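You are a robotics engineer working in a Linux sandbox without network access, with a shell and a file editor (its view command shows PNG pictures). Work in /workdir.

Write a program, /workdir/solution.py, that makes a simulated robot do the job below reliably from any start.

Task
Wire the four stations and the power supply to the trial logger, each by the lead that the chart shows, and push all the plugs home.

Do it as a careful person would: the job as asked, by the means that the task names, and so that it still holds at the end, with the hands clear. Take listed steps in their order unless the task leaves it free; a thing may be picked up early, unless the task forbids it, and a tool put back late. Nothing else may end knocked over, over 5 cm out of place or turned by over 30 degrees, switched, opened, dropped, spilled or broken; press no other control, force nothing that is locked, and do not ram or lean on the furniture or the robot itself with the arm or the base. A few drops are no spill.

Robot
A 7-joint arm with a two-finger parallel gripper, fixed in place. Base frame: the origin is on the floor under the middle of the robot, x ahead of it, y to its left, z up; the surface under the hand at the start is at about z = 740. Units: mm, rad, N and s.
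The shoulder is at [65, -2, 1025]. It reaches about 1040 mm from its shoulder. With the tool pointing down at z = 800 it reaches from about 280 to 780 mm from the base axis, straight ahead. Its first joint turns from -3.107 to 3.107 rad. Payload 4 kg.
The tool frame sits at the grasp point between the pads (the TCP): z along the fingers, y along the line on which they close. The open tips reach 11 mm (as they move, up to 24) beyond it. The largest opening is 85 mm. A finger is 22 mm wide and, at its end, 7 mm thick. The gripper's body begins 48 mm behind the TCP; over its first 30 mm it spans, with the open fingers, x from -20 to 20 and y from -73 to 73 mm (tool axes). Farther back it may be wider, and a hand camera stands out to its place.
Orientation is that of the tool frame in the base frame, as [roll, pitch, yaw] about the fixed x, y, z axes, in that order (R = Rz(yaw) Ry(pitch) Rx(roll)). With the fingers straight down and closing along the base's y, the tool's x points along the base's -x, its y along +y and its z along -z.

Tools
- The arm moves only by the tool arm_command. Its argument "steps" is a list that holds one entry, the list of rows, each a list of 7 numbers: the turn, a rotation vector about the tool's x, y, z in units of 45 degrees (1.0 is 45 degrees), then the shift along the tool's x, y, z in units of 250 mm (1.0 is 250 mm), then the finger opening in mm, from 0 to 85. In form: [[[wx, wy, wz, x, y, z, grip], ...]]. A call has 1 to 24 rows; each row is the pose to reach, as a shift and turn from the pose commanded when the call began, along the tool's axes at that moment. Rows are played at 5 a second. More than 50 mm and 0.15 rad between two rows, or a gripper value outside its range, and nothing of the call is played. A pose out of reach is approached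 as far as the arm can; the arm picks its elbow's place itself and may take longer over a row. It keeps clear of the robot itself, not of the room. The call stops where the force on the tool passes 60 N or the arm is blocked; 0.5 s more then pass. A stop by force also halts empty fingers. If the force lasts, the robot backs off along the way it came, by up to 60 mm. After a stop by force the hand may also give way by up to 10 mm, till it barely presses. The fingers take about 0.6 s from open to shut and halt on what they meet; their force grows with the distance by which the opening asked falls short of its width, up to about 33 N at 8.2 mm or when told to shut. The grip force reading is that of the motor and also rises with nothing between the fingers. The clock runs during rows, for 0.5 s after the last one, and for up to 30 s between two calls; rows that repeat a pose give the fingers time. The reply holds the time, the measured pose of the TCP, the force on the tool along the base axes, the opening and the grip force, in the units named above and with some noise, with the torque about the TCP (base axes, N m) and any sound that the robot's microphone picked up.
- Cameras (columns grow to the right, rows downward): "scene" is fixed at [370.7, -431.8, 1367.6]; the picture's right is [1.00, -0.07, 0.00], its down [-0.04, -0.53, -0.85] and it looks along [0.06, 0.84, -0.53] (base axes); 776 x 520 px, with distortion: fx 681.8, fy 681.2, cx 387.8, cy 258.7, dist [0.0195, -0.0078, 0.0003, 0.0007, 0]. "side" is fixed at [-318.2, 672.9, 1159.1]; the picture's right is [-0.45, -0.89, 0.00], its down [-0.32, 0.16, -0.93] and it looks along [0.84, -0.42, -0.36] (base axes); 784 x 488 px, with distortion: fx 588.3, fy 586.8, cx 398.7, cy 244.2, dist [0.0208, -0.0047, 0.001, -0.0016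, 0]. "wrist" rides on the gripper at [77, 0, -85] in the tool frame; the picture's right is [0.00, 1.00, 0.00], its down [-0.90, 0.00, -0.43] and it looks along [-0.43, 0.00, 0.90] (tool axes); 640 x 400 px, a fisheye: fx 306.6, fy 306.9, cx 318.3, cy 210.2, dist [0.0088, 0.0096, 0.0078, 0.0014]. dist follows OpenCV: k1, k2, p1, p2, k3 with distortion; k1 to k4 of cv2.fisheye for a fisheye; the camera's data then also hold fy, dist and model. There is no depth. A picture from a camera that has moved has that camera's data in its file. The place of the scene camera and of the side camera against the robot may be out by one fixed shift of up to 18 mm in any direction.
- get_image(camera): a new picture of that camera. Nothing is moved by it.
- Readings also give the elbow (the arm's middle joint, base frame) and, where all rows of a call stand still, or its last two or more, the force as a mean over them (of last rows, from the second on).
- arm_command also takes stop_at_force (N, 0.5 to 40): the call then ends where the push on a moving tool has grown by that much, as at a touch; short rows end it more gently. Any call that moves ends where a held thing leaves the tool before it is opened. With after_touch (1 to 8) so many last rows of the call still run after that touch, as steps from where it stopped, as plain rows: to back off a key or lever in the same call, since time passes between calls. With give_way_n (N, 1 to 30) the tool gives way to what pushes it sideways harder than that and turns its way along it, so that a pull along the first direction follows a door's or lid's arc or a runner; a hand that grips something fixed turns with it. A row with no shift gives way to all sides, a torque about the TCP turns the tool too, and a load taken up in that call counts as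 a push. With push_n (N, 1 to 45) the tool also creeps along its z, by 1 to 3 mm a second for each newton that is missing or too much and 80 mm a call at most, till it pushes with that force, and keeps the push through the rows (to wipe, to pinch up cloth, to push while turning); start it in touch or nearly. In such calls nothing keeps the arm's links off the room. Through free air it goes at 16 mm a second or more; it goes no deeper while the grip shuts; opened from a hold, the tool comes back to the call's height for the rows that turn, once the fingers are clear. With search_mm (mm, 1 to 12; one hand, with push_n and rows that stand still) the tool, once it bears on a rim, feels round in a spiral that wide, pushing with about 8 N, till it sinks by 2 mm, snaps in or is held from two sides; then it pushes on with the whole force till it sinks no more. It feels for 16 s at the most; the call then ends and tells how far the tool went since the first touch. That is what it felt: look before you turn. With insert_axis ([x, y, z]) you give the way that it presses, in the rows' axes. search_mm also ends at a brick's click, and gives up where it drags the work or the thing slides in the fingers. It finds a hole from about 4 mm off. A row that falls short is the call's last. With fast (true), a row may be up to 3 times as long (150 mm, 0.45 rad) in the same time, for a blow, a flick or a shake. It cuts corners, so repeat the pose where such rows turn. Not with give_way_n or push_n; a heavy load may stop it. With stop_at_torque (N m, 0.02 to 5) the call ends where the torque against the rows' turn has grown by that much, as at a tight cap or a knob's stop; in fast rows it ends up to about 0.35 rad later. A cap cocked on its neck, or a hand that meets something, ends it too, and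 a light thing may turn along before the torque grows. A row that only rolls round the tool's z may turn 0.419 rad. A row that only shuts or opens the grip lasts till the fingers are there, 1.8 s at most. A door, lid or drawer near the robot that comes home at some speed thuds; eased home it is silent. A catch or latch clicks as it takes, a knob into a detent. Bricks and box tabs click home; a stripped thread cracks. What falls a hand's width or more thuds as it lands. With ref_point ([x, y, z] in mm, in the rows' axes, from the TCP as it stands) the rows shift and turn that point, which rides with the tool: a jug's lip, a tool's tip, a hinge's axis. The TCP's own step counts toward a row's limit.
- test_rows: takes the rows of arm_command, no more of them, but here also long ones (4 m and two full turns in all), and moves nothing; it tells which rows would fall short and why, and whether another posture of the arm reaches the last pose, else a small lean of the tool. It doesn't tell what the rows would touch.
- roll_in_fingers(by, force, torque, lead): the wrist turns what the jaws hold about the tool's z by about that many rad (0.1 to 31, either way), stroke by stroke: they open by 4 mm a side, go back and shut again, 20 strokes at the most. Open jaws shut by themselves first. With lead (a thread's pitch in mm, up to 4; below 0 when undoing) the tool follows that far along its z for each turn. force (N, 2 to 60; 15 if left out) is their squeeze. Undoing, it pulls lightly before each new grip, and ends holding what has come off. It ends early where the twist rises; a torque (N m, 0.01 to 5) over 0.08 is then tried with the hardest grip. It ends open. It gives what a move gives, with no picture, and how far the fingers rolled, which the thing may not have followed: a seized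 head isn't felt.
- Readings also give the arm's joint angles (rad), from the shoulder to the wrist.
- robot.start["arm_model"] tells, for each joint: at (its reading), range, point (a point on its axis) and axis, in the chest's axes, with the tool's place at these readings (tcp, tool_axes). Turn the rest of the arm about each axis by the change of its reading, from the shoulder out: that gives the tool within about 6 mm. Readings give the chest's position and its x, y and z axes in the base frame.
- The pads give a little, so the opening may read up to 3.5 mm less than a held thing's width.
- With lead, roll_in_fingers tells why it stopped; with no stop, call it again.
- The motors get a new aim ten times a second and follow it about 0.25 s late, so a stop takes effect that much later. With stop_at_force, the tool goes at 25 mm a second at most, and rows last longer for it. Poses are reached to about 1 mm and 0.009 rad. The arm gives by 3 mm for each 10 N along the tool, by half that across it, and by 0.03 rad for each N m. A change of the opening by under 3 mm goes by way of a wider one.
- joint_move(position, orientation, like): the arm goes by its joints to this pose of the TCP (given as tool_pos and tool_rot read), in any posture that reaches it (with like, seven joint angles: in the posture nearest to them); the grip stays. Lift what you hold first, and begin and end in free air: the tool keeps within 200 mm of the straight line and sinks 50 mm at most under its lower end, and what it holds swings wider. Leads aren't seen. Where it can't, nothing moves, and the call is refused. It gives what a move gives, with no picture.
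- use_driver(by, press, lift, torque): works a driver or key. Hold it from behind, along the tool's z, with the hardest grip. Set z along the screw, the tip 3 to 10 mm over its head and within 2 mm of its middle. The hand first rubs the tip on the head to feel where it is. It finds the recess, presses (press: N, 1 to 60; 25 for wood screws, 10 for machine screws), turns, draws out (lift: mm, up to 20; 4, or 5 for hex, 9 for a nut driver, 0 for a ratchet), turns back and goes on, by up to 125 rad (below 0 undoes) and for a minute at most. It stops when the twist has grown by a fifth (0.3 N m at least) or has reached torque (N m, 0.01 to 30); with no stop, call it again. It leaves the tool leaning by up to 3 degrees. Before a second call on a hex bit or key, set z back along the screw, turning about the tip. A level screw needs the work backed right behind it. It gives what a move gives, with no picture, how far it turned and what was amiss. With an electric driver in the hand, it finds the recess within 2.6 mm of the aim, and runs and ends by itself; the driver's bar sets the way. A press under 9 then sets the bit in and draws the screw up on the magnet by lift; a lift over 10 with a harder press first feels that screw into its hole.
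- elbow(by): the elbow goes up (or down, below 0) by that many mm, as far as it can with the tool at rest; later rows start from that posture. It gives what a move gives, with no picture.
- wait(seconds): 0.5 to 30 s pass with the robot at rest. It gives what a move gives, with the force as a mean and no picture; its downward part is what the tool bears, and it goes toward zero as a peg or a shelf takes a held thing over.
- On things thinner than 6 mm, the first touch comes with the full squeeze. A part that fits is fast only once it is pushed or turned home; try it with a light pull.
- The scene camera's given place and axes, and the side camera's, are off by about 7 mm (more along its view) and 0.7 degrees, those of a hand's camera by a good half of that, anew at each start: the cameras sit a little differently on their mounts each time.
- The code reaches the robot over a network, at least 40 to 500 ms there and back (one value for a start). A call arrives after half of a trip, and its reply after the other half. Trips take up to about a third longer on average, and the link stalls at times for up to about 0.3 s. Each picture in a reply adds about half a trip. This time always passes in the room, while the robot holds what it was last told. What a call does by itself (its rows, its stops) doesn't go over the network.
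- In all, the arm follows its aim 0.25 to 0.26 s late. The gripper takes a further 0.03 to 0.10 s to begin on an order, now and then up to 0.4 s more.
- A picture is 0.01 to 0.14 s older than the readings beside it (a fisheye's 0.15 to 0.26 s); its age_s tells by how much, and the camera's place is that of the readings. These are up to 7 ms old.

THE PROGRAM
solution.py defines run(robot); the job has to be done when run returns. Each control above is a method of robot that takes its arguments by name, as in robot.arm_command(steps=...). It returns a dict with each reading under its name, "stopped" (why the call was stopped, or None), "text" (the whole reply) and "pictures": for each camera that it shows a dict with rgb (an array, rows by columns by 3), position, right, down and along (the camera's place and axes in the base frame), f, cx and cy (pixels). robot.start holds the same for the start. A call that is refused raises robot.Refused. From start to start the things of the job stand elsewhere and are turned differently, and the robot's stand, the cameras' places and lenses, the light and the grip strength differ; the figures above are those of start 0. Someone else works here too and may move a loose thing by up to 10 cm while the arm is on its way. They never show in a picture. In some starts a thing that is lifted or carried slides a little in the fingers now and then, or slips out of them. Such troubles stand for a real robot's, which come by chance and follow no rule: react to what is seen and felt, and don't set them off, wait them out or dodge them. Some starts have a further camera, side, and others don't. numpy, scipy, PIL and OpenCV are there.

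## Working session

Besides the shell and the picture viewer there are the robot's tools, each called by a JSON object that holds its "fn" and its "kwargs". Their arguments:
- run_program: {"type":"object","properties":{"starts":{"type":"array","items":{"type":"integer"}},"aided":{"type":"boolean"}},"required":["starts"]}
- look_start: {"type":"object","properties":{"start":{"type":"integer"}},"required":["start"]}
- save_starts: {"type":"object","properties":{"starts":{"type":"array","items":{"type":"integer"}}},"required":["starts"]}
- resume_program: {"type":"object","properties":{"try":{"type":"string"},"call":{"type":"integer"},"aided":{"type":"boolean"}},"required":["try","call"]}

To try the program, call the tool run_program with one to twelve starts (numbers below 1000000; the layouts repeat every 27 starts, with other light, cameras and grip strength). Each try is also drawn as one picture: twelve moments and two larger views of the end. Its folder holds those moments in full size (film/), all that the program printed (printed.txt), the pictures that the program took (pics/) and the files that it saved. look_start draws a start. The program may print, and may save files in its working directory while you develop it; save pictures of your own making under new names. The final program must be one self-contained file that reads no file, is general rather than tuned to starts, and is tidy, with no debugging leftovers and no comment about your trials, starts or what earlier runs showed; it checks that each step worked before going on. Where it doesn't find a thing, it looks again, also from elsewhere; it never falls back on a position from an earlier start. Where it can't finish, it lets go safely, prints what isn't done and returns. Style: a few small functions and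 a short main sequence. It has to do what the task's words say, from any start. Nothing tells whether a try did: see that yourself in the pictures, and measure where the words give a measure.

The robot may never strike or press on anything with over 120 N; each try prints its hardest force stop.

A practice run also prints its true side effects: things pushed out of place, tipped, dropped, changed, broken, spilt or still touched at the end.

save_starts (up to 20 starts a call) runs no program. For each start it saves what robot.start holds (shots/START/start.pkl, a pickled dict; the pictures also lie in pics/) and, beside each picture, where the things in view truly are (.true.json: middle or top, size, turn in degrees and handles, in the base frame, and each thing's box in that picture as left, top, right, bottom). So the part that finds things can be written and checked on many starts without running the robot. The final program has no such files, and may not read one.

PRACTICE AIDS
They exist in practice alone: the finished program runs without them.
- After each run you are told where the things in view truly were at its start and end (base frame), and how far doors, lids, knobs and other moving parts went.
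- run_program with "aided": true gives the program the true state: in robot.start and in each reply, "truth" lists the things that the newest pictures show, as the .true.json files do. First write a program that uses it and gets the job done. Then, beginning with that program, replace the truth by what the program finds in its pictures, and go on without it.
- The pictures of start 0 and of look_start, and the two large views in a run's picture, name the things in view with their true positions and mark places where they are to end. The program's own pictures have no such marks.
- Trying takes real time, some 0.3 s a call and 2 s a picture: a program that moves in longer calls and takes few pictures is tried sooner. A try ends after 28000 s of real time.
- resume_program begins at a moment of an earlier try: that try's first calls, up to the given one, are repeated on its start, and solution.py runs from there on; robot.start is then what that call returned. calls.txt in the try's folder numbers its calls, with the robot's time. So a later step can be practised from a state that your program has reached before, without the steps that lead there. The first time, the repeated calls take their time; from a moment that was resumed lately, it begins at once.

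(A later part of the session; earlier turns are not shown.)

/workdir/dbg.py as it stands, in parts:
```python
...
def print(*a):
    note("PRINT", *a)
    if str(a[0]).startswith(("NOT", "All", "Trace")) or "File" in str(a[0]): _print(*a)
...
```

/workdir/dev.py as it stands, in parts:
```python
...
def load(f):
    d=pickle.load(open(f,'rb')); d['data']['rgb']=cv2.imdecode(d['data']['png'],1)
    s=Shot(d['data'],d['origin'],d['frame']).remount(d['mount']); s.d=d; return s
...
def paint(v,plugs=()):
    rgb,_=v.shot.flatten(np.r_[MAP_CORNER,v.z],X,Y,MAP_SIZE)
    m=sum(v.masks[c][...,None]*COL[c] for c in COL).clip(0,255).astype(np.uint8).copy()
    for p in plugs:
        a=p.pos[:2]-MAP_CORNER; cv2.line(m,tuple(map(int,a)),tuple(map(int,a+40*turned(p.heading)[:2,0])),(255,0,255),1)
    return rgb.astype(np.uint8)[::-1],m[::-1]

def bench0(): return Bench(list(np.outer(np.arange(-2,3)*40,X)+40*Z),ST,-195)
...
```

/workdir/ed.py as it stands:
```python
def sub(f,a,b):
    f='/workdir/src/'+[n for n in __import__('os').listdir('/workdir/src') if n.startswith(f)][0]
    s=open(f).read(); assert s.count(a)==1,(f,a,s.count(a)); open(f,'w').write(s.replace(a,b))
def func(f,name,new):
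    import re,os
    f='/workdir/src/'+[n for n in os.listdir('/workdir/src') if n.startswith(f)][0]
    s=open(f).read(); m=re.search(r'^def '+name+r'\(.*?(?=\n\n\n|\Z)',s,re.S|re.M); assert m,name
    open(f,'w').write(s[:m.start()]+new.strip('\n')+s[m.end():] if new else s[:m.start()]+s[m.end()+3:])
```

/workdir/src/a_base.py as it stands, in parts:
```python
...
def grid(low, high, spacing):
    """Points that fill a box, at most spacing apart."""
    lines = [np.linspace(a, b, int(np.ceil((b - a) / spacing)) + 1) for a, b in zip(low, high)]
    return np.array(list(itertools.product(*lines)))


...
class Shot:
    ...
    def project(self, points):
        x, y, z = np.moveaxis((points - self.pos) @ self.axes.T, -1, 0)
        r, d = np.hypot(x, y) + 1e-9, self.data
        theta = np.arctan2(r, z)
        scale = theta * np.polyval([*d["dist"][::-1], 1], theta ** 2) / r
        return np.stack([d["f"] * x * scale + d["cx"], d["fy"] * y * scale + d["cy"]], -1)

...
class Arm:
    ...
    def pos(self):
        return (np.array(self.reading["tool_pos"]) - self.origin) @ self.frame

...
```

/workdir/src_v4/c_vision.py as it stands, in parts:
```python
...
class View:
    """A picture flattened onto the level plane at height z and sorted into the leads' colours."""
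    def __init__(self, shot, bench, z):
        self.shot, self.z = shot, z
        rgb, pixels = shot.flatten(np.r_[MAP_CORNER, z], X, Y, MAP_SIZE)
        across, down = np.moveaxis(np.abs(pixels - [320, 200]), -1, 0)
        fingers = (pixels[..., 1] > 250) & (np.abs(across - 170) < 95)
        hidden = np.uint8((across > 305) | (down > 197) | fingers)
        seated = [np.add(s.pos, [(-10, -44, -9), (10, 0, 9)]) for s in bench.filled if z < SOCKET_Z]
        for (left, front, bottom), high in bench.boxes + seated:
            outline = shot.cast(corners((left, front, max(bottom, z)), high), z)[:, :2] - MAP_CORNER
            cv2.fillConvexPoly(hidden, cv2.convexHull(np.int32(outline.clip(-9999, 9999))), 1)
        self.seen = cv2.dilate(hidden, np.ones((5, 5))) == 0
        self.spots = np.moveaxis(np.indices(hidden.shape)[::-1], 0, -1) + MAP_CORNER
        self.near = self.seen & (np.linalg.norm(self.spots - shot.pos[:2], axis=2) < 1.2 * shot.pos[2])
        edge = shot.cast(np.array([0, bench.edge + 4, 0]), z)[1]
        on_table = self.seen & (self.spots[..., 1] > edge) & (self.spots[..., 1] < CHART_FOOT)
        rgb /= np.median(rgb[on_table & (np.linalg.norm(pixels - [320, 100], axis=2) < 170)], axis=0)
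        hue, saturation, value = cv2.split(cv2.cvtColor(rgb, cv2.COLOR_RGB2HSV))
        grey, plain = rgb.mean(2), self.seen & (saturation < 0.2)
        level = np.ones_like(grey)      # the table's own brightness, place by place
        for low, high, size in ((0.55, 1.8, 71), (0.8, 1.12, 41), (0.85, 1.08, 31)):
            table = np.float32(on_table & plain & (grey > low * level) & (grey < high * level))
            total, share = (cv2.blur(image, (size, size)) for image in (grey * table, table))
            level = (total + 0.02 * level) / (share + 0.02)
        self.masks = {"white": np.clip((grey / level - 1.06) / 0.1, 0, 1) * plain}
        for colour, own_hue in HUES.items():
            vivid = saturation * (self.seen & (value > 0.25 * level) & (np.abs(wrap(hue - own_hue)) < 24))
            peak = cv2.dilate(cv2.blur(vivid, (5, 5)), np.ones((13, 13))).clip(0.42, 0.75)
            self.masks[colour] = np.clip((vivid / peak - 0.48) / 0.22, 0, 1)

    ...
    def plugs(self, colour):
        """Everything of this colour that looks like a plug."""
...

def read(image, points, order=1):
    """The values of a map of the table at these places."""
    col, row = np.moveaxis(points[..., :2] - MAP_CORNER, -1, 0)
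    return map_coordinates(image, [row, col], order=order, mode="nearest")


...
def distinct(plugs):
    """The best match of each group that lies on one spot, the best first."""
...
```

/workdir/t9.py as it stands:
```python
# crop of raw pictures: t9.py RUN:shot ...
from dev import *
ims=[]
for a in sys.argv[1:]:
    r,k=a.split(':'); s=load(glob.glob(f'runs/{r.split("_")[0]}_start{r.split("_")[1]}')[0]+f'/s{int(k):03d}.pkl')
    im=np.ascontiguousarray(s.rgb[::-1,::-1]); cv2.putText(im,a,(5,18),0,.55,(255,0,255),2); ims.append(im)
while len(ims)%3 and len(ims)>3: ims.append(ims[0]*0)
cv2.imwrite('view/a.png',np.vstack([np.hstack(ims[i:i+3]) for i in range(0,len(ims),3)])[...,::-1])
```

```bash
cd /workdir; python3 sm.py runs/027_start* | cut -c1-210
```

```text
== 027_start405 wl[15,7] wP[15,7] bl bR[15,7] gF[15,-7] gl[15,7] rT[8,0] rl[15,7] yl[15,-7] 
   551s yR #41(-145,81,71,0.85) G2,0 L61 => yellow brought into the open yR[15,-7] 
    => All tens are home. 922s
== 027_start408 wP[15,-7] 
   114s bR #16(175,-118,141,0.84) G2,0 L85 => blue brought into the open wl[15,7] gF[15,-7] 
   316s bR #26(206,-56,139,0.79) G2,0 L43 => blue brought into the open bR[15,7] 
   437s bl #33(186,-76,146,0.74) G2,0 L43 => blue brought into the open gl[29,0] bl[15,-7] rT[15,-7] rl[15,-13] yl yR[15,-13] 
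    => All tens are home. 1010s
== 027_start411 wP[15,-7] wl bl[15,7] bR[15,-7] gF[15,-7] rl[15,-7] 
   365s gl #31(-112,-94,168,0.77) G2,0 L43 => green brought into the open 
   418s rT #35(-32,-27,3,0.87) G2,0 L85 => red brought into the open 
   479s gl #39(-137,-107,164,0.73) G2,0 L73 => green brought into the open rT[15,7] gl yl[15,-7] 
   690s yR #52(-158,69,77,0.85) G2,0 L43 => yellow brought into the open yR[15,-7] 
    => All tens are home. 952s
== 027_start412 wP[15,-7] wl[15,7] 
   158s bl #19(18,-160,-176,0.75) G2,0 L49 => blue brought into the open bl[15,-7] bR[15,7] gF[15,-7] gl[15,7] rT[15,-13] rl[15,-7] yR[2,-7] 
   591s yl #48(-115,98,51,0.86) G2,0 L33 => yellow brought into the open yl[15,7] OUT CH 2 39.758286 #57 OUT CH 2 39.308263 #64 OUT CH 2 39.265621 #71 OUT CH 2 39.274884 #78 
    => NOT DONE: no is seen home in CH 2 953s
== 027_start414 wP[15,7] wl[15,-7] bl[15,7] bR[8,13] gF gl[15,7] rT[15,-7] rl[8,-13] yl[15,-7] 
   563s yR #40(-136,69,69,0.85) G10,0 L55 => yellow brought into the open yR 
    => All tens are home. 881s
== 027_start416 wP[15,7] bR[15,-7] bl[15,-7] wl[15,7] gF[15,-7] 
   379s rl #28(78,-200,161,0.48) => will try again: there is no room to take hold of the red lead 
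   402s rl #32(82,-202,-34,0.49) G2,0 L43 => red brought into the open 
   464s rT #36(-3,-75,-159,0.6) G15,0 => red did not go into TOUCH 
   570s gl #39(-9,-54,98,0.77) G22,0 => fingers did not get down beside the lead 
   601s gl #42(-16,-53,112,0.87) G2,0 L43 => green brought into the open gl[15,7] rT[15,7] rl[15,7] yl[15,-7] 
   868s yR #58(-146,73,73,0.81) G2,0 L49 => yellow brought into the open yR[22,-7] 
    => All tens are home. 1215s
== 027_start417 wP[15,7] wl[15,-7] bl[15,7] 
   222s bR #22(150,-72,107,0.82) G2,0 L43 => blue brought into the open bR[15,7] gF[15,-7] rl[15,-7] rT[8,-19] 
   509s gl #38(37,-38,90,0.5) G2,0 L67 => green brought into the open gl[15,7] 
   602s yR #45(-186,18,-10,0.85) G2,7 => yellow brought into the open 
   663s yl #49(-191,-76,-18,0.65) G2,0 L73 => yellow brought into the open yR[15,-7] 
   802s yl #56(-137,-40,31,0.68) G2,0 L91 => yellow brought into the open yl[15,-7] 
    => All tens are home. 1192s
== 027_start422 bl[8,0] bR[15,-7] 
   177s wP #19(67,-83,176,0.49) => will try again: there is no room to take hold of the white lead 
   198s wP #23(77,-53,167,0.91) G15,0 => white brought into the open gF[15,7] gl[8,0] 
   382s wP => white is not where it was seen 
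   399s wP #36(113,-106,-168,0.5) => will try again: there is no room to take hold of the white lead 
   419s wP #40(110,-84,177,0.45) => will try again: there is no room to take hold of the white lead rT[15,7] rl[8,0] 
   536s wP #50(99,-84,179,0.5) => will try again: there is no room to take hold of the white lead yl[8,0] 
   631s yR #62(-156,69,74,0.81) G2,0 L43 => yellow brought into the open yR[15,7] 
   755s wP #74(112,-106,-168,0.5) => will try again: there is no room to take hold of the white lead 
   770s wP #78(99,-83,179,0.5) => will try again: there is no room to take hold of the white lead 
   787s wP #82(112,-106,-168,0.5) G2,0 L85 => white brought into the open 
   846s wl => white is not where it was seen 
   866s wP #90(69,-94,149,0.71) G15,0 => white brought into the open wl[15,7] wP[15,7] OUT DATA -4.199471 #108 OUT CH 2 -7.727790 #109 
    => All tens are home. 1252s
== 027_start427 wP[15,7] wl[8,19] bl[15,7] bR[15,7] gF[15,-7] gl[15,-7] rT[15,-7] rl[15,7] yl[15,-7] yR[15,7] 
    => All tens are home. 774s
== 027_start429 wl[15,-7] 
   105s bR #17(153,-156,-157,0.73) G2,0 L43 => blue brought into the open wP[15,7] bl[15,-7] 
   279s bR #27(119,-35,66,0.87) G2,0 L55 => blue brought into the open 
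   337s bR #31(188,-11,56,0.89) G15,7 => blue lead is caught on something gF[15,-7] gl[15,7] 
   514s bR #41(302,48,89,0.76) G15,-7 => blue lead is caught on something 
   578s bR => blue is not where it was seen rT[15,-7] rl[15,-7] 
   705s bR #57(301,48,87,0.77) G15,7 => blue lead is caught on something 
   761s bR #64(300,49,83,0.76) G8,0 => blue lead is caught on something 
   819s bR #72(299,49,78,0.73) G15,7 => blue did not go into READER bR[15,-7] yl[15,-7] 
   997s yR #81(-151,75,72,0.85) G2,0 L43 => yellow brought into the open yR[15,7] OUT DATA -5.737851 #96 
    => All tens are home. 1335s
== 027_start430 wP[15,-7] wl[15,-7] bl[15,7] bR[8,0] gF[15,-7] gl[15,7] rT[15,-7] rl[15,7] yl[15,-7] 
   536s yR #41(-146,64,73,0.86) G10,0 L43 => yellow brought into the open yR[15,-7] 
    => All tens are home. 909s
== 027_start452 wP[15,7] wl[8,0] 
   141s bl #19(172,-140,-20,0.59) G15,-7 => fingers did not get down beside the lead gF[15,-7] bR[22,0] 
   309s bl #28(181,-140,-173,0.75) G2,0 L67 => blue brought into the open bl[15,-7] gl 
   504s rT #38(-40,-40,112,0.66) G8,19 => fingers did not get down beside the lead yR[15,-7] 
   584s rT #45(-44,-41,112,0.85) G8,-19 => red lead slipped out of the fingers rT[8,19] rl[15,-7] 
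   774s yl #62(-157,31,5,0.87) G2,0 L85 => yellow brought into the open yl[15,-7] OUT FORCE -6.18247 #69 OUT DATA -6.679439 #70 OUT DATA -6.675396 #71 OUT POWER -4.03507 #75 OUT DATA -7.680316 #78 OUT DATA -8.6
    => All tens are home. 1129s
```

View /workdir/runs/027_start412/film.png

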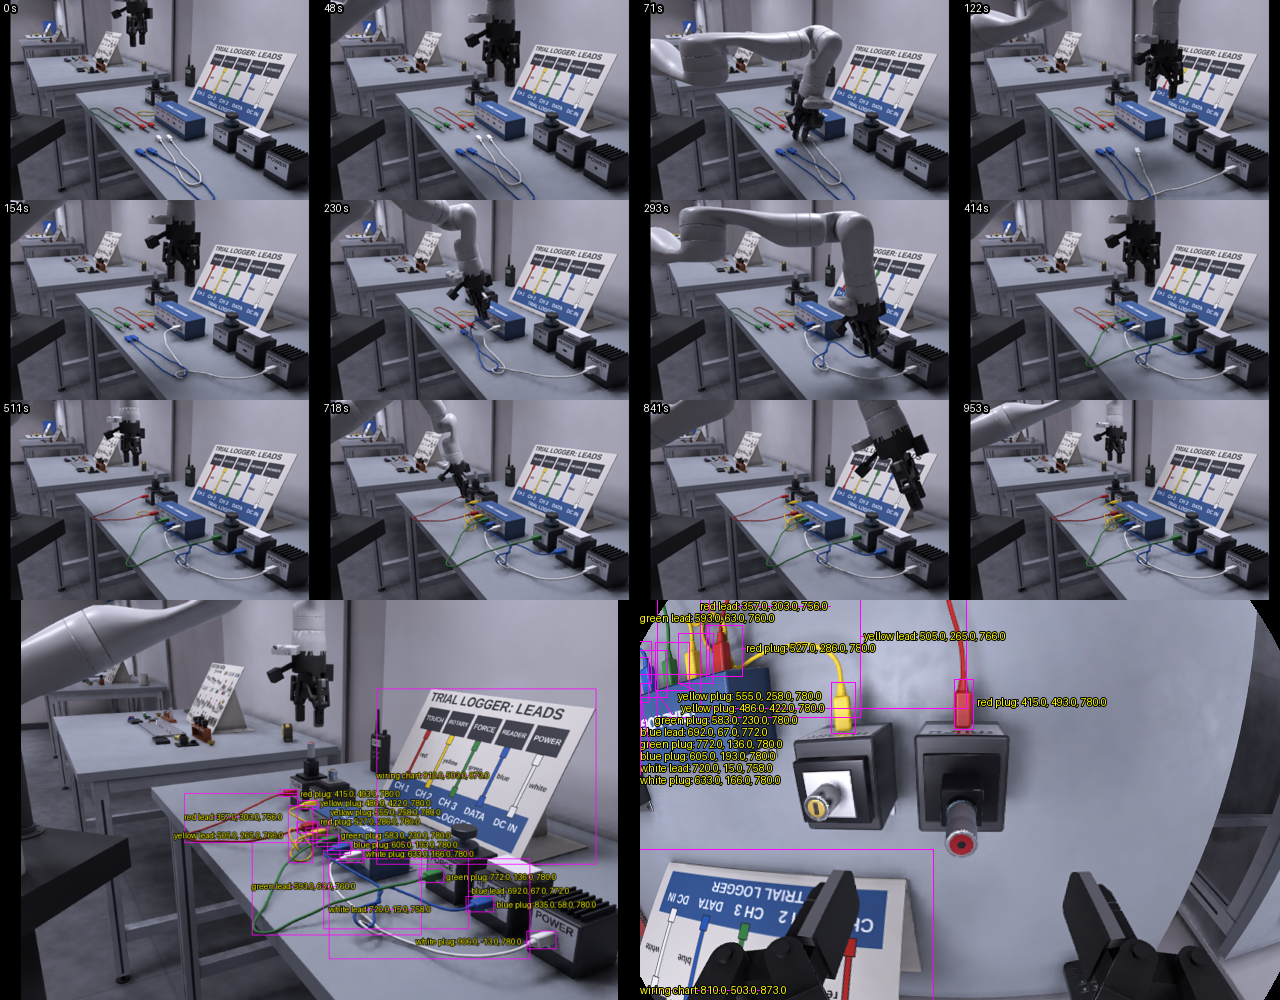

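```bash
cd /workdir && python3 t9.py 027_412:57 027_429:27 027_429:31 027_429:41 027_429:72 027_429:96 027_422:19 027_422:36 027_422:82 && python3 sm.py runs/027_start429 337 385 | grep -v "travel\|settle" | cut -c1-130 | head -20
```

```text
SHOT 30 look<find_loose
LOOSE r(-87,-75,6,0.87) r(-89,-39,6,0.86) y(-198,7,8,0.82) y(-201,43,9,0.79) g(-75,-155,11,0.86) g(-82,-119,12,0.85) b(187,-10,53,
SHOT 31 look<inspect<inspect
INSPECT blue [187.5 -11.2 6. ] 56 0.89 cable 8 err 
GRIP [180.7 -16.4 28.8] [56.2 15. 7. ] [-1.9 -0. 24.3] True 0.2 17
move<pick t350 p[180.1 -14.7 45. ] a[56.3 14.9 7.3] F[0.4 0.1 -0.6] gap 24.0 
move<pick t354 p[180.4 -17.1 28.6] a[55.9 14.9 7.2] F[-0.1 -0.4 -0.6] gap 23.7 
set_grip<pick t355 p[180.5 -17.2 29.1] a[55.9 15. 7.2] F[0.3 -0.1 0.2] gap 17.1 
move<go<carry<plug_in t358 p[180.5 -15.4 84.8] a[55.9 14.9 7.2] F[-1.3 -0.3 -0.5] gap 17.1 
move<go<carry<plug_in t364 p[301. 18. 84.7] a[89.7 15.1 -0.2] F[-0.3 -0.7 -0.9] gap 17.1 
move<plug_in t365 p[300.4 19.2 63.1] a[90.2 14.9 0.4] F[0.5 -0.4 -0.4] gap 17.1 
move<push_home<plug_in t368 p[298.8 35.4 62.9] a[90.2 15.2 -0.1] F[-0.1 -0. 0.3] gap 17.1 STOP 7: force; the commanded pos
push_home<plug_in t385 p[301.4 40.1 64.7] a[89.5 14. -1.1] F[0.3 -7.7 0.8] gap 17.1 [2.3, 1.1, 0.4] 
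```

View /workdir/view/a.png

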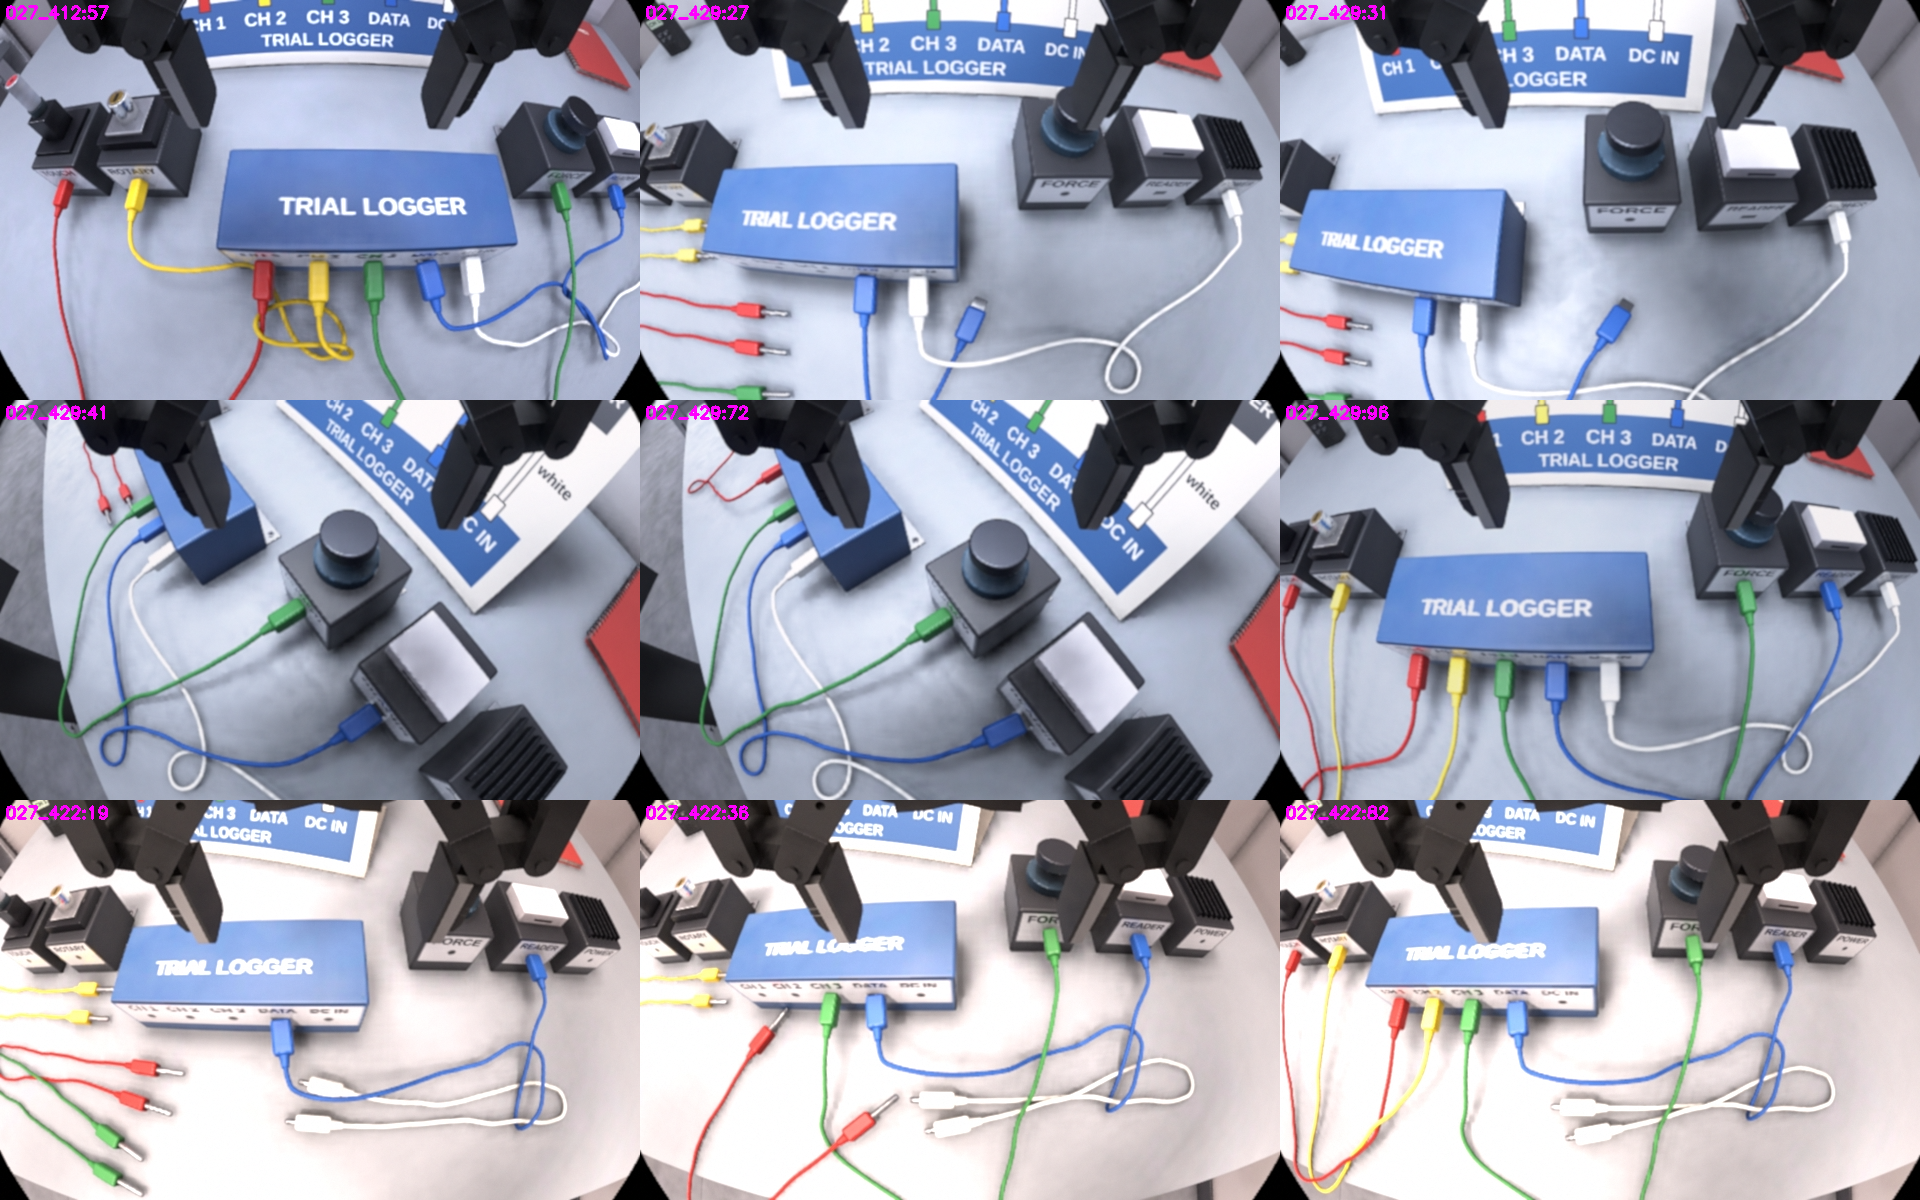

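```bash
cd /workdir && python3 sm.py runs/027_start429 385 405 | grep -v "travel\|settle" | cut -c1-130 | head -12;  python3 sm.py runs/027_start429 514 900 | grep  "push_home\|PRINT\|GRIP\|set_grip<pick\|put_down" | cut -c1-140 | head -48
```

```text
push_home<plug_in t385 p[301.4 40.1 64.7] a[89.5 14. -1.1] F[0.3 -7.7 0.8] gap 17.1 [2.3, 1.1, 0.4] 
move<push_home<plug_in t387 p[301.3 40.3 64.7] a[89.8 14.1 -0.7] F[1.4 -2.5 -1.7] gap 17.1 STOP 5: force; the commanded pos
move<push_home<plug_in t390 p[301.2 42.8 65.4] a[89.8 11.3 -0.5] F[-2.9 -27.8 5.5] gap 16.9 
move<push_home<plug_in t392 p[301.2 43.8 64.2] a[89.8 12.9 -0.4] F[-4.9 -26.9 3.3] gap 16.9 snap 
move<plug_in t394 p[300.8 42.4 62.9] a[89.6 16.1 0.2] F[4.8 8.2 -7.8] gap 16.9 
move<go<carry<put_down t396 p[300.4 41.3 63.2] a[89.7 15.9 -0.1] F[2.5 1.3 -2.5] gap 16.9 STOP 1: force; the commanded pos
move<carry<put_down<plug_in t396 p[300.3 41.2 63.1] a[89.7 16.1 -0. ] F[1.3 1.7 -3.5] gap 16.9 
move<carry<put_down<plug_in t397 p[300.5 41.2 63.2] a[89.8 15.9 -0.2] F[-1.5 -2.1 -0.4] gap 16.9 
PRINT will try again: the blue lead is caught on something
set_grip<let_go t399 p[301. 41.3 63. ] a[89.8 15.6 0.2] F[-0.6 -0.2 -0.2] gap 23.6 
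move<let_go t401 p[301.9 42.3 105.7] a[89.8 15.6 0.2] F[0.1 -0.6 0.4] gap 23.6 
SHOT 32 look<find_loose
GRIP [304.3 39.8 28.8] [88.6 15. -7. ] [-1.9 -0. 24.3] True 0.2 17
set_grip<pick t563 p[299.7 39.9 29.2] a[89.1 14.6 -7.2] F[-3.6 -2. 1. ] gap 17.1 
PRINT will try again: the blue lead is caught on something
PRINT will try again: the blue plug is not where it was seen
GRIP [-100.8 -78.4 28.6] [3.9 15. -7. ] [-1.9 -0. 23. ] True 0.2 14
set_grip<pick t610 p[-101.7 -78.4 29.3] a[3.9 15.1 -6.7] F[0.1 0.1 1.2] gap 14.2 
move<push_home<plug_in t626 p[-304.5 15.7 61.9] a[89.8 14.8 0.4] F[0.1 -1.6 -1.8] gap 14.2 
move<push_home<plug_in t630 p[-304.1 43.7 61.2] a[89.9 14.4 0.1] F[0.9 -1.5 -1.1] gap 14.2 snap STOP 14: force; the commanded po
PRINT red plug is home in TOUCH
GRIP [-105.6 -47. 28.6] [20. 15. -7.] [-1.9 -0. 23. ] True 0.2 14
set_grip<pick t660 p[-104.8 -48.4 29. ] a[19.8 14.9 -7.2] F[0.1 0. -0.1] gap 13.7 
move<push_home<plug_in t670 p[-79.5 -48.7 60.6] a[89.9 14.5 -0. ] F[0.3 0. -1.4] gap 13.7 
move<push_home<plug_in t674 p[-79.7 -22.5 60.8] a[89.9 14.3 0. ] F[0.3 -1.3 -3.1] gap 13.7 snap STOP 14: force; the commanded po
PRINT red plug is home in CH 1
GRIP [298.1 40.2 28.8] [86.9 15. 7. ] [-1.9 -0. 24.3] True 0.2 17
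set_grip<pick t726 p[299.2 39.2 28.4] a[86.2 15.1 7.1] F[2. -0.1 -0.2] gap 17.3 
PRINT will try again: the blue lead is caught on something
GRIP [299.9 43.9 25.9] [82.9 8. 0. ] [-2. 0. 20.4] True 0.2 17
set_grip<pick<bring_out t782 p[297.9 45.6 26.2] a[83.2 8. -0.3] F[-1.8 0.4 0.1] gap 18.1 
move<go<carry<put_down t784 p[297.8 43.9 28. ] a[83.2 7.3 -0.2] F[-3.5 -2.6 -0.5] gap 17.7 STOP 1: force; the commanded pos
move<carry<put_down<bring_out t784 p[298.1 44.2 27.5] a[83.4 8.3 -0.1] F[-4.9 -6.4 -0.2] gap 17.7 
move<carry<put_down<bring_out t786 p[298.1 44.5 27.5] a[83.5 8.2 -0.1] F[-2.1 -2.5 -0.8] gap 17.7 STOP 1: force; the commanded pos
PRINT will try again: the blue lead is caught on something
GRIP [292.5 42.4 28.5] [77.5 15. 7. ] [-1.9 -2. 24.3] True 0.5 17
set_grip<pick t838 p[295.4 41.1 28.5] a[76.9 14.7 7.1] F[2.6 -0.2 0.2] gap 17.3 
move<push_home<plug_in t853 p[299.7 37.1 61.6] a[89.8 14.9 0.1] F[-1. -2.7 0.1] gap 16.3 
move<push_home<plug_in t855 p[301.1 37.2 62.1] a[89.6 14.9 0.2] F[-0.8 -1.7 2.1] gap 16.3 STOP 5: force; the commanded pos
move<push_home<plug_in t858 p[304.2 37.2 61.6] a[89.8 11.2 -0.3] F[0. -3. 0.3] gap 16.3 STOP 12: force; the commanded po
move<go<carry<put_down t861 p[302.9 19.7 83.6] a[90. 11.2 -0.4] F[0.8 -0.1 -0.4] gap 16.3 
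move<go<carry<put_down t866 p[337.9 -72. 82.8] a[89.9 14.9 0.1] F[-0.6 0.8 -0.7] gap 16.3 
move<put_down<plug_in t869 p[342.2 -73.2 28.1] a[90.3 15. 0.1] F[-0.4 -0.8 0.2] gap 16.3 
set_grip<let_go<put_down<plug_in t870 p[342.2 -73.1 27.9] a[90.3 15. 0.1] F[0.1 -0. -0.1] gap 23.5 
move<let_go<put_down<plug_in t874 p[341.8 -73.6 107.1] a[90.3 15.1 0.1] F[0.1 -1.1 0.4] gap 23.5 
PRINT will try again: the blue plug did not go into READER
GRIP [338. -67.7 28.8] [24.2 15. -7. ] [-1.9 -0. 24.3] True 0.2 17
```

```bash
cd /workdir && cat > t19.py <<'E'
from dev import *
out=[]
for r in sorted(glob.glob('runs/0[12]*')):
    f=r+'/s014.pkl'
    if not os.path.exists(f): continue
    try: s=load(f)
    except Exception: continue
    p=s.rgb[20:200,200:440].reshape(-1,3)
    out.append((np.percentile(p.min(1),70).round(),np.percentile(p,70,axis=0).round(),r[5:]))
out.sort(key=lambda o:-o[0]); print(len(out))
for o in out[:14]: print(o)
print(np.percentile([o[0] for o in out],[0,10,50,90]))
E
python3 t19.py; grep -h "press<press_all" runs/027*/log.txt | grep "^move<press" | grep -vc STOP;  grep -h "^move<press" runs/027*/log.txt | wc -l; grep -h "^move<press" runs/027*/log.txt | grep -v STOP | cut -c1-130 | head -8
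```

```text
110
(np.float64(255.0), array([255., 255., 255.]), '027_start422')
(np.float64(249.0), array([249., 253., 255.]), '024_start399')
(np.float64(247.0), array([247., 253., 255.]), '023_start357')
(np.float64(236.0), array([236., 243., 255.]), '015_start223')
(np.float64(219.0), array([219., 222., 239.]), '027_start416')
(np.float64(217.0), array([217., 230., 255.]), '014_start1')
(np.float64(216.0), array([231., 218., 216.]), '027_start452')
(np.float64(214.0), array([215., 228., 241.]), '019_start290')
(np.float64(212.0), array([213., 212., 228.]), '015_start213')
(np.float64(209.0), array([213., 209., 216.]), '019_start289')
(np.float64(205.0), array([207., 205., 215.]), '023_start371')
(np.float64(205.0), array([205., 215., 232.]), '027_start414')
(np.float64(203.0), array([203., 211., 233.]), '023_start354')
(np.float64(202.0), array([202., 210., 239.]), '027_start412')
[117.  148.  171.5 205. ]
122
122
move<press<press_all<wire_all t724 p[-305.3   47.2   59.7] a[90.3  7.7  0.6] F[ 0.7 -0.3  0.4] gap 13.9 q[ 0.8  1.4 -1.5  1.1  1.5
move<press<press_all<wire_all t736 p[-205.1   44.    58.7] a[90.  14.3  0.4] F[-0.5 -0.6  0. ] gap 14.0 q[ 0.6  1.4 -1.5  1.4  1.6
move<press<press_all<wire_all t748 p[-80.7 -24.8  61.2] a[89.8 14.2  0.4] F[ 2.8 -1.3  0.4] gap 13.9 q[ 0.2  1.3 -1.5  1.8  1.6  1
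move<press<press_all<wire_all t761 p[-40.6 -24.7  60.9] a[90.  14.5  0.5] F[1.2 0.5 0.9] gap 14.0 q[ 0.1  1.3 -1.5  1.8  1.6  1.4 
move<press<press_all<wire_all t774 p[ -0.5 -26.1  60.8] a[90.1 14.5  0.3] F[-0.4 -0.8 -0.4] gap 14.2 q[ 0.   1.3 -1.5  1.9  1.6  1
move<press<press_all<wire_all t807 p[ 39.9 -21.1  62.5] a[89.9 14.4 -0. ] F[-1.3 -0.8 -0.2] gap 17.2 q[-0.   1.4 -1.6  1.8 -1.5 -1
move<press<press_all<wire_all t820 p[ 80.5 -22.5  63.4] a[90.3 14.3 -0.1] F[-2.5 -0.8  0.4] gap 14.3 q[-0.1  1.4 -1.6  1.8 -1.5 -1
move<press<press_all<wire_all t850 p[200.1  43.1  58.6] a[90.1 14.6 -0.4] F[0.1 2.5 0. ] gap 13.9 q[-0.2  1.5 -1.7  1.4  1.7  1.5 
```

```bash
cd /workdir && grep -h "^move<press" runs/02[347]*/log.txt | grep -vc "stopped in"; grep -h "^move<press" runs/02[347]*/log.txt | wc -l; grep -h "^move<press" runs/02[347]*/log.txt | grep -v "stopped in" | cut -c1-110 | head -5; cat > t20.py <<'E'
# white mask beside the flattened picture: t20.py RUN:shot ...
from dev import *
ims=[]; b=bench0()
for a in sys.argv[1:]:
    r,k=a.split(':'); s=load(f'runs/{r.split("_")[0]}_start{r.split("_")[1]}/s{int(k):03d}.pkl')
    v=View(s,b,3); P=v.plugs('white'); rgb,m=paint(v,P)
    print(a,s.d['who'][:20],s.pos.round(),[(tuple(p.pos[:2].round()),round(p.heading),round(p.score,2)) for p in distinct(P)])
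    crop=lambda im:im[600-300:600-50,560:1000]
    im=np.ascontiguousarray(np.vstack([crop(rgb),crop(m)])); cv2.putText(im,a,(5,18),0,.55,(255,0,255),2); ims.append(im)
while len(ims)%4: ims.append(ims[0]*0)
cv2.imwrite('view/a.png',np.vstack([np.hstack(ims[i:i+4]) for i in range(0,len(ims),4)])[...,::-1])
E
python3 sm.py runs/027_start422 0 200 | grep "SHOT\|LOOSE" | tail -22 | cut -c1-170 | tr '\n' ';'; python3 t20.py 027_422:12 027_422:13 027_422:19 027_422:23 027_422:36 027_422:82 024_399:14 023_357:14 | sed 's/np.float64//g'
```

```text
0
385
SHOT 5 face<calibrate;SHOT 6 face<calibrate;SHOT 7 face<calibrate;SHOT 8 face<find_stations;SHOT 9 face<find_stations;SHOT 10 find_edge<find_edge;SHOT 11 look<find_loose;SHOT 12 look<find_loose;LOOSE r(-98,-42,0,0.84) r(-106,-77,-8,0.84) y(-204,6,1,0.79) y(-204,43,4,0.78) g(-131,-154,-14,0.89) g(-132,-116,-20,0.86) b(40,-127,171,0.86) b(48,-1;SHOT 13 look<inspect<inspect;SHOT 14 look<find_loose;SHOT 15 look<find_loose;LOOSE r(-106,-77,-8,0.83) r(-98,-43,-1,0.81) y(-204,6,2,0.72) y(-204,42,1,0.72) g(-131,-155,-15,0.89) g(-132,-116,-20,0.86) b(20,-123,-165,0.85) -> bl;SHOT 16 look<inspect<inspect;SHOT 17 look<find_loose;SHOT 18 look<find_loose;LOOSE r(-98,-42,-0,0.87) r(-106,-76,-8,0.86) y(-204,6,2,0.82) y(-204,43,4,0.80) g(-131,-154,-15,0.90) g(-132,-116,-20,0.87) w(73,-82,175,0.82) w(80,-5;SHOT 19 look<inspect<inspect;SHOT 20 look<bring_out;SHOT 21 look<find_loose;SHOT 22 look<find_loose;LOOSE r(-106,-77,-8,0.86) r(-98,-43,-0,0.83) y(-203,6,1,0.84) y(-204,43,3,0.79) g(-131,-154,-15,0.89) g(-132,-116,-20,0.86) w(73,-83,174,0.73) w(80,-5;027_422:12 look<find_loose<wire [-169. -150.  317.] []
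027_422:13 look<inspect<inspect [  49. -161.  272.] []
027_422:19 look<inspect<inspect [ 74. -84. 277.] [(((77.0), (-52.0)), 167, (0.83)), (((67.0), (-83.0)), 176, (0.49))]
027_422:23 look<inspect<inspect [ 81. -53. 274.] [(((77.0), (-53.0)), 167, (0.91))]
027_422:36 look<inspect<inspect [ 114. -107.  275.] []
027_422:82 look<inspect<inspect [ 113. -102.  276.] []
024_399:14 look<find_loose<wire [ 170. -149.  320.] [(((306.0), (-18.0)), 171, (0.79)), (((426.0), (46.0)), 88, (0.51)), (((432.0), (-36.0)), -76, (0.45))]
023_357:14 look<find_loose<wire [ 173. -143.  312.] [(((425.0), (45.0)), 85, (0.43))]
```

View /workdir/view/a.png

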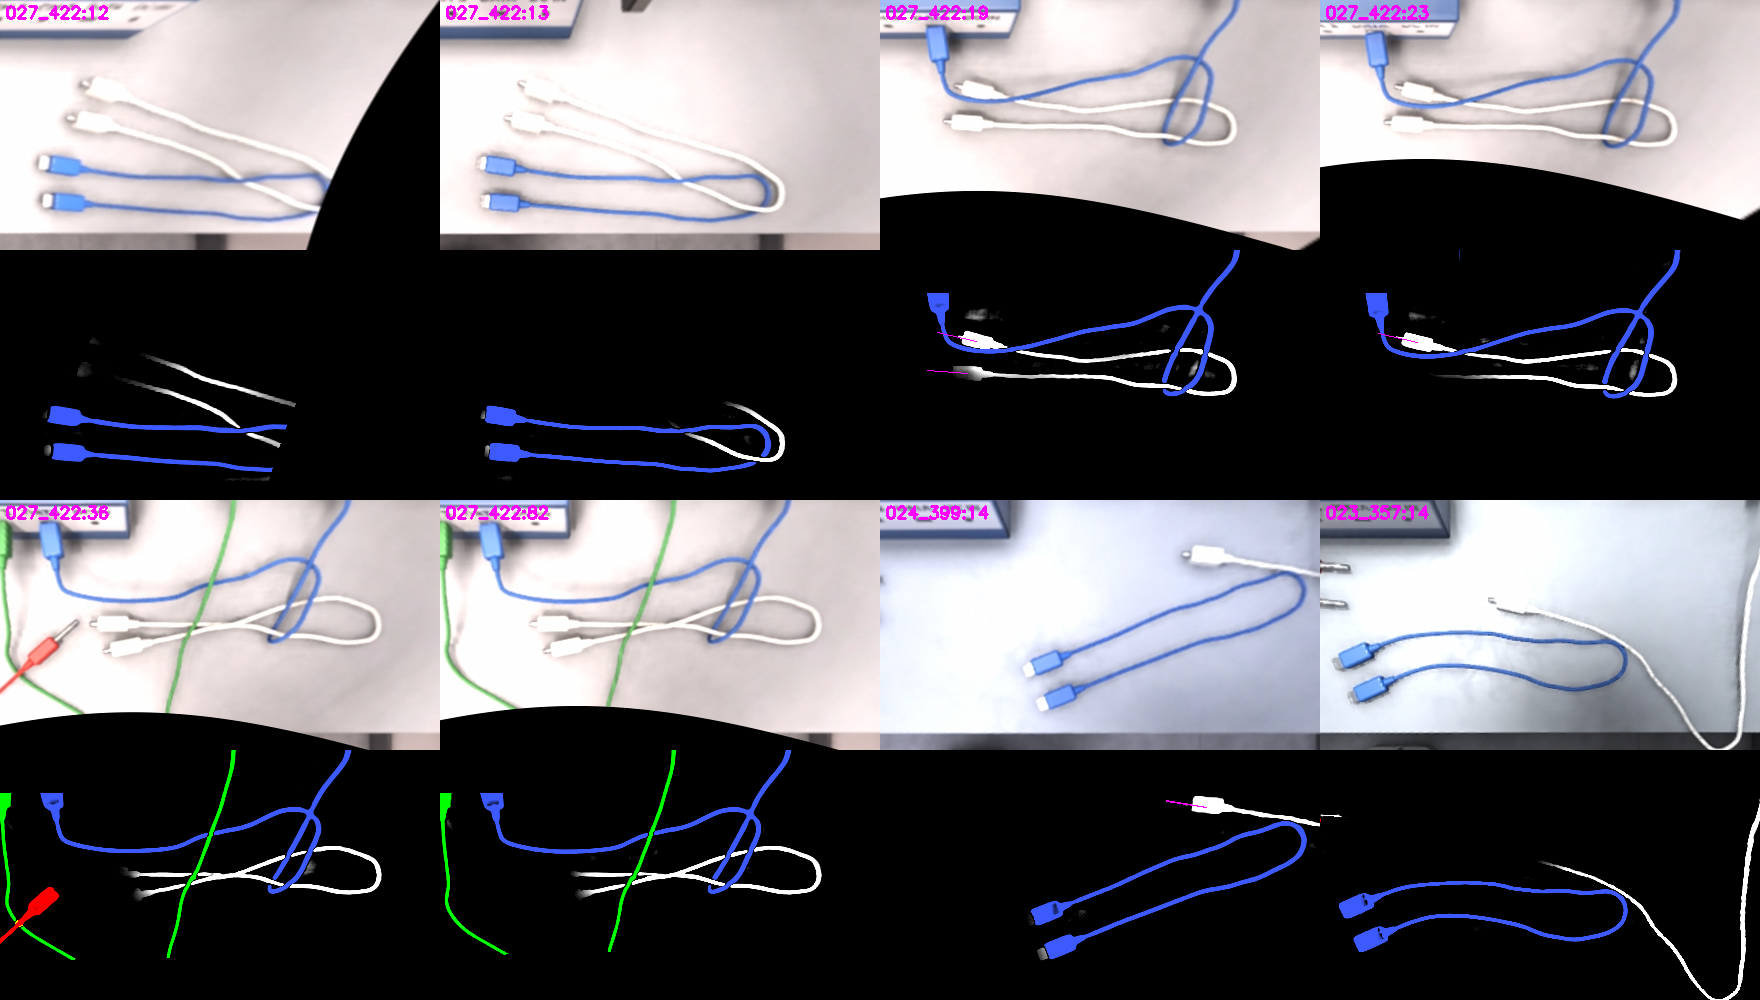

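```bash
cd /workdir && python3 - <<'E'
from dev import *
for r,spot in (('027_start422',(45,-70,0)),('023_start357',(100,-50,0))):
    out=[]
    for f in sorted(glob.glob(f'runs/{r}/s*.pkl'))[1:60]:
        s=load(f); P=np.array(spot)+grid((-8,-8,0),(8,8,0),2); px=s.project(P).round().astype(int)
        if (px<5).any() or (px>[634,394]).any(): continue
        v=np.median(s.rgb[px[:,1],px[:,0]],axis=0)
        if v.min()>120: out.append((int(v.min()),f[-7:-4],tuple(map(int,s.pos)),tuple(map(int,px[40]))))
    out.sort(); print(r); [print(' ',o) for o in out[:7]+out[-3:]]
E
```

```text
027_start422
  (203, '002', (0, -163, 139), (234, 58))
  (222, '007', (-68, -109, 180), (207, 106))
  (223, '003', (67, -110, 183), (313, 30))
  (223, '054', (-202, 1, 272), (74, 31))
  (224, '059', (-338, -52, 315), (32, 98))
  (233, '016', (18, -124, 274), (289, 134))
  (233, '019', (74, -84, 276), (351, 91))
  (255, '055', (-167, -148, 316), (139, 152))
  (255, '056', (163, -145, 320), (426, 147))
  (255, '058', (0, -200, 319), (279, 193))
023_start357
  (145, '060', (83, -44, 268), (298, 65))
  (148, '044', (-97, 109, 314), (192, 240))
  (152, '035', (-100, 107, 310), (194, 245))
  (178, '005', (1, -75, 215), (185, 99))
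  (183, '047', (-167, -142, 315), (105, 168))
  (185, '046', (-137, -107, 269), (96, 150))
  (186, '029', (-168, -145, 312), (103, 170))
  (255, '011', (173, -140, 311), (386, 159))
  (255, '014', (172, -142, 311), (384, 161))
  (255, '017', (174, -141, 313), (387, 159))
```

```bash
cd /workdir && python3 - <<'E'
from ed import *
sub('c','''        rgb /= np.median(rgb[on_table''','''        glare = burnt_out(rgb.min(2)) * self.seen
        rgb /= np.median(rgb[on_table''')
sub('c','''{"white": np.clip((grey / level - 1.06) / 0.1, 0, 1) * plain}''','''{"white": np.maximum(np.clip((grey / level - 1.06) / 0.1, 0, 1) * plain, glare)}''')
sub('c','''def read(image''','''def burnt_out(grey):
    """Narrow things at full white: in glare only its rim of shade sets a white lead off from the table."""
    disc = cv2.getStructuringElement(cv2.MORPH_ELLIPSE, (23, 23))
    above_rim = cv2.morphologyEx(cv2.GaussianBlur(grey, (0, 0), 0.8), cv2.MORPH_TOPHAT, disc)
    return np.clip((grey - 244) / 7, 0, 1) * np.clip((above_rim - 3) / 6, 0, 1)


def read(image''')
E
python3 t20.py 027_422:12 027_422:13 027_422:19 027_422:23 027_422:36 027_422:55 023_357:11 023_357:14 | sed 's/np.float64//g'
```

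```text
027_422:12 look<find_loose<wire [-169. -150.  317.] [(((73.0), (-84.0)), 165, (0.78)), (((85.0), (-51.0)), 158, (0.7)), (((-250.0), (18.0)), -9, (0.65)), (((-139.0), (-57.0)), -6, (0.64)), (((-305.0), (19.0)), -167, (0.6)), (((-177.0), (-81.0)), 177, (0.59)), (((-144.0), (-184.0)), 169, (0.57)), (((-367.0), (-80.0)), -49, (0.53)), (((-109.0), (-182.0)), 18, (0.53)), (((-140.0), (-88.0)), -19, (0.48)), (((-210.0), (-57.0)), -172, (0.43))]
027_422:13 look<inspect<inspect [  49. -161.  272.] [(((67.0), (-83.0)), 165, (0.85)), (((81.0), (-51.0)), 161, (0.72)), (((-231.0), (-59.0)), -3, (0.62)), (((15.0), (-186.0)), 173, (0.61)), (((221.0), (-119.0)), -19, (0.6)), (((-100.0), (-185.0)), -5, (0.58)), (((153.0), (-123.0)), -18, (0.57)), (((-140.0), (-184.0)), 172, (0.55)), (((65.0), (-43.0)), 87, (0.49)), (((118.0), (-82.0)), 161, (0.48)), (((134.0), (-118.0)), 171, (0.47))]
027_422:19 look<inspect<inspect [ 74. -84. 277.] [(((67.0), (-84.0)), 176, (0.91)), (((77.0), (-52.0)), 167, (0.83)), (((-251.0), (20.0)), 5, (0.63)), (((-188.0), (-27.0)), -180, (0.44))]
027_422:23 look<inspect<inspect [ 81. -53. 274.] [(((77.0), (-53.0)), 167, (0.9)), (((67.0), (-85.0)), 178, (0.88)), (((77.0), (-107.0)), 173, (0.67)), (((-225.0), (-56.0)), -2, (0.66)), (((-246.0), (20.0)), 6, (0.59)), (((100.0), (-107.0)), 7, (0.47))]
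027_422:36 look<inspect<inspect [ 114. -107.  275.] [(((106.0), (-108.0)), -168, (0.92)), (((93.0), (-85.0)), 180, (0.88)), (((68.0), (-48.0)), 165, (0.69)), (((-6.0), (-55.0)), 95, (0.62)), (((63.0), (-74.0)), -101, (0.43))]
027_422:55 look<find_loose<wire [-168. -148.  316.] [(((112.0), (-106.0)), -168, (0.86)), (((99.0), (-84.0)), 180, (0.79)), (((-116.0), (-130.0)), -138, (0.61)), (((-16.0), (-55.0)), -88, (0.51)), (((96.0), (-38.0)), 180, (0.43))]
023_357:11 look<find_loose<wire [ 173. -140.  312.] [(((-107.0), (-46.0)), -171, (0.59)), (((167.0), (-80.0)), 5, (0.57)), (((-73.0), (-47.0)), 6, (0.56))]
023_357:14 look<find_loose<wire [ 173. -143.  312.] [(((115.0), (-107.0)), 153, (0.6)), (((167.0), (-87.0)), 1, (0.53)), (((144.0), (-115.0)), -125, (0.45)), (((425.0), (45.0)), 85, (0.43))]
```

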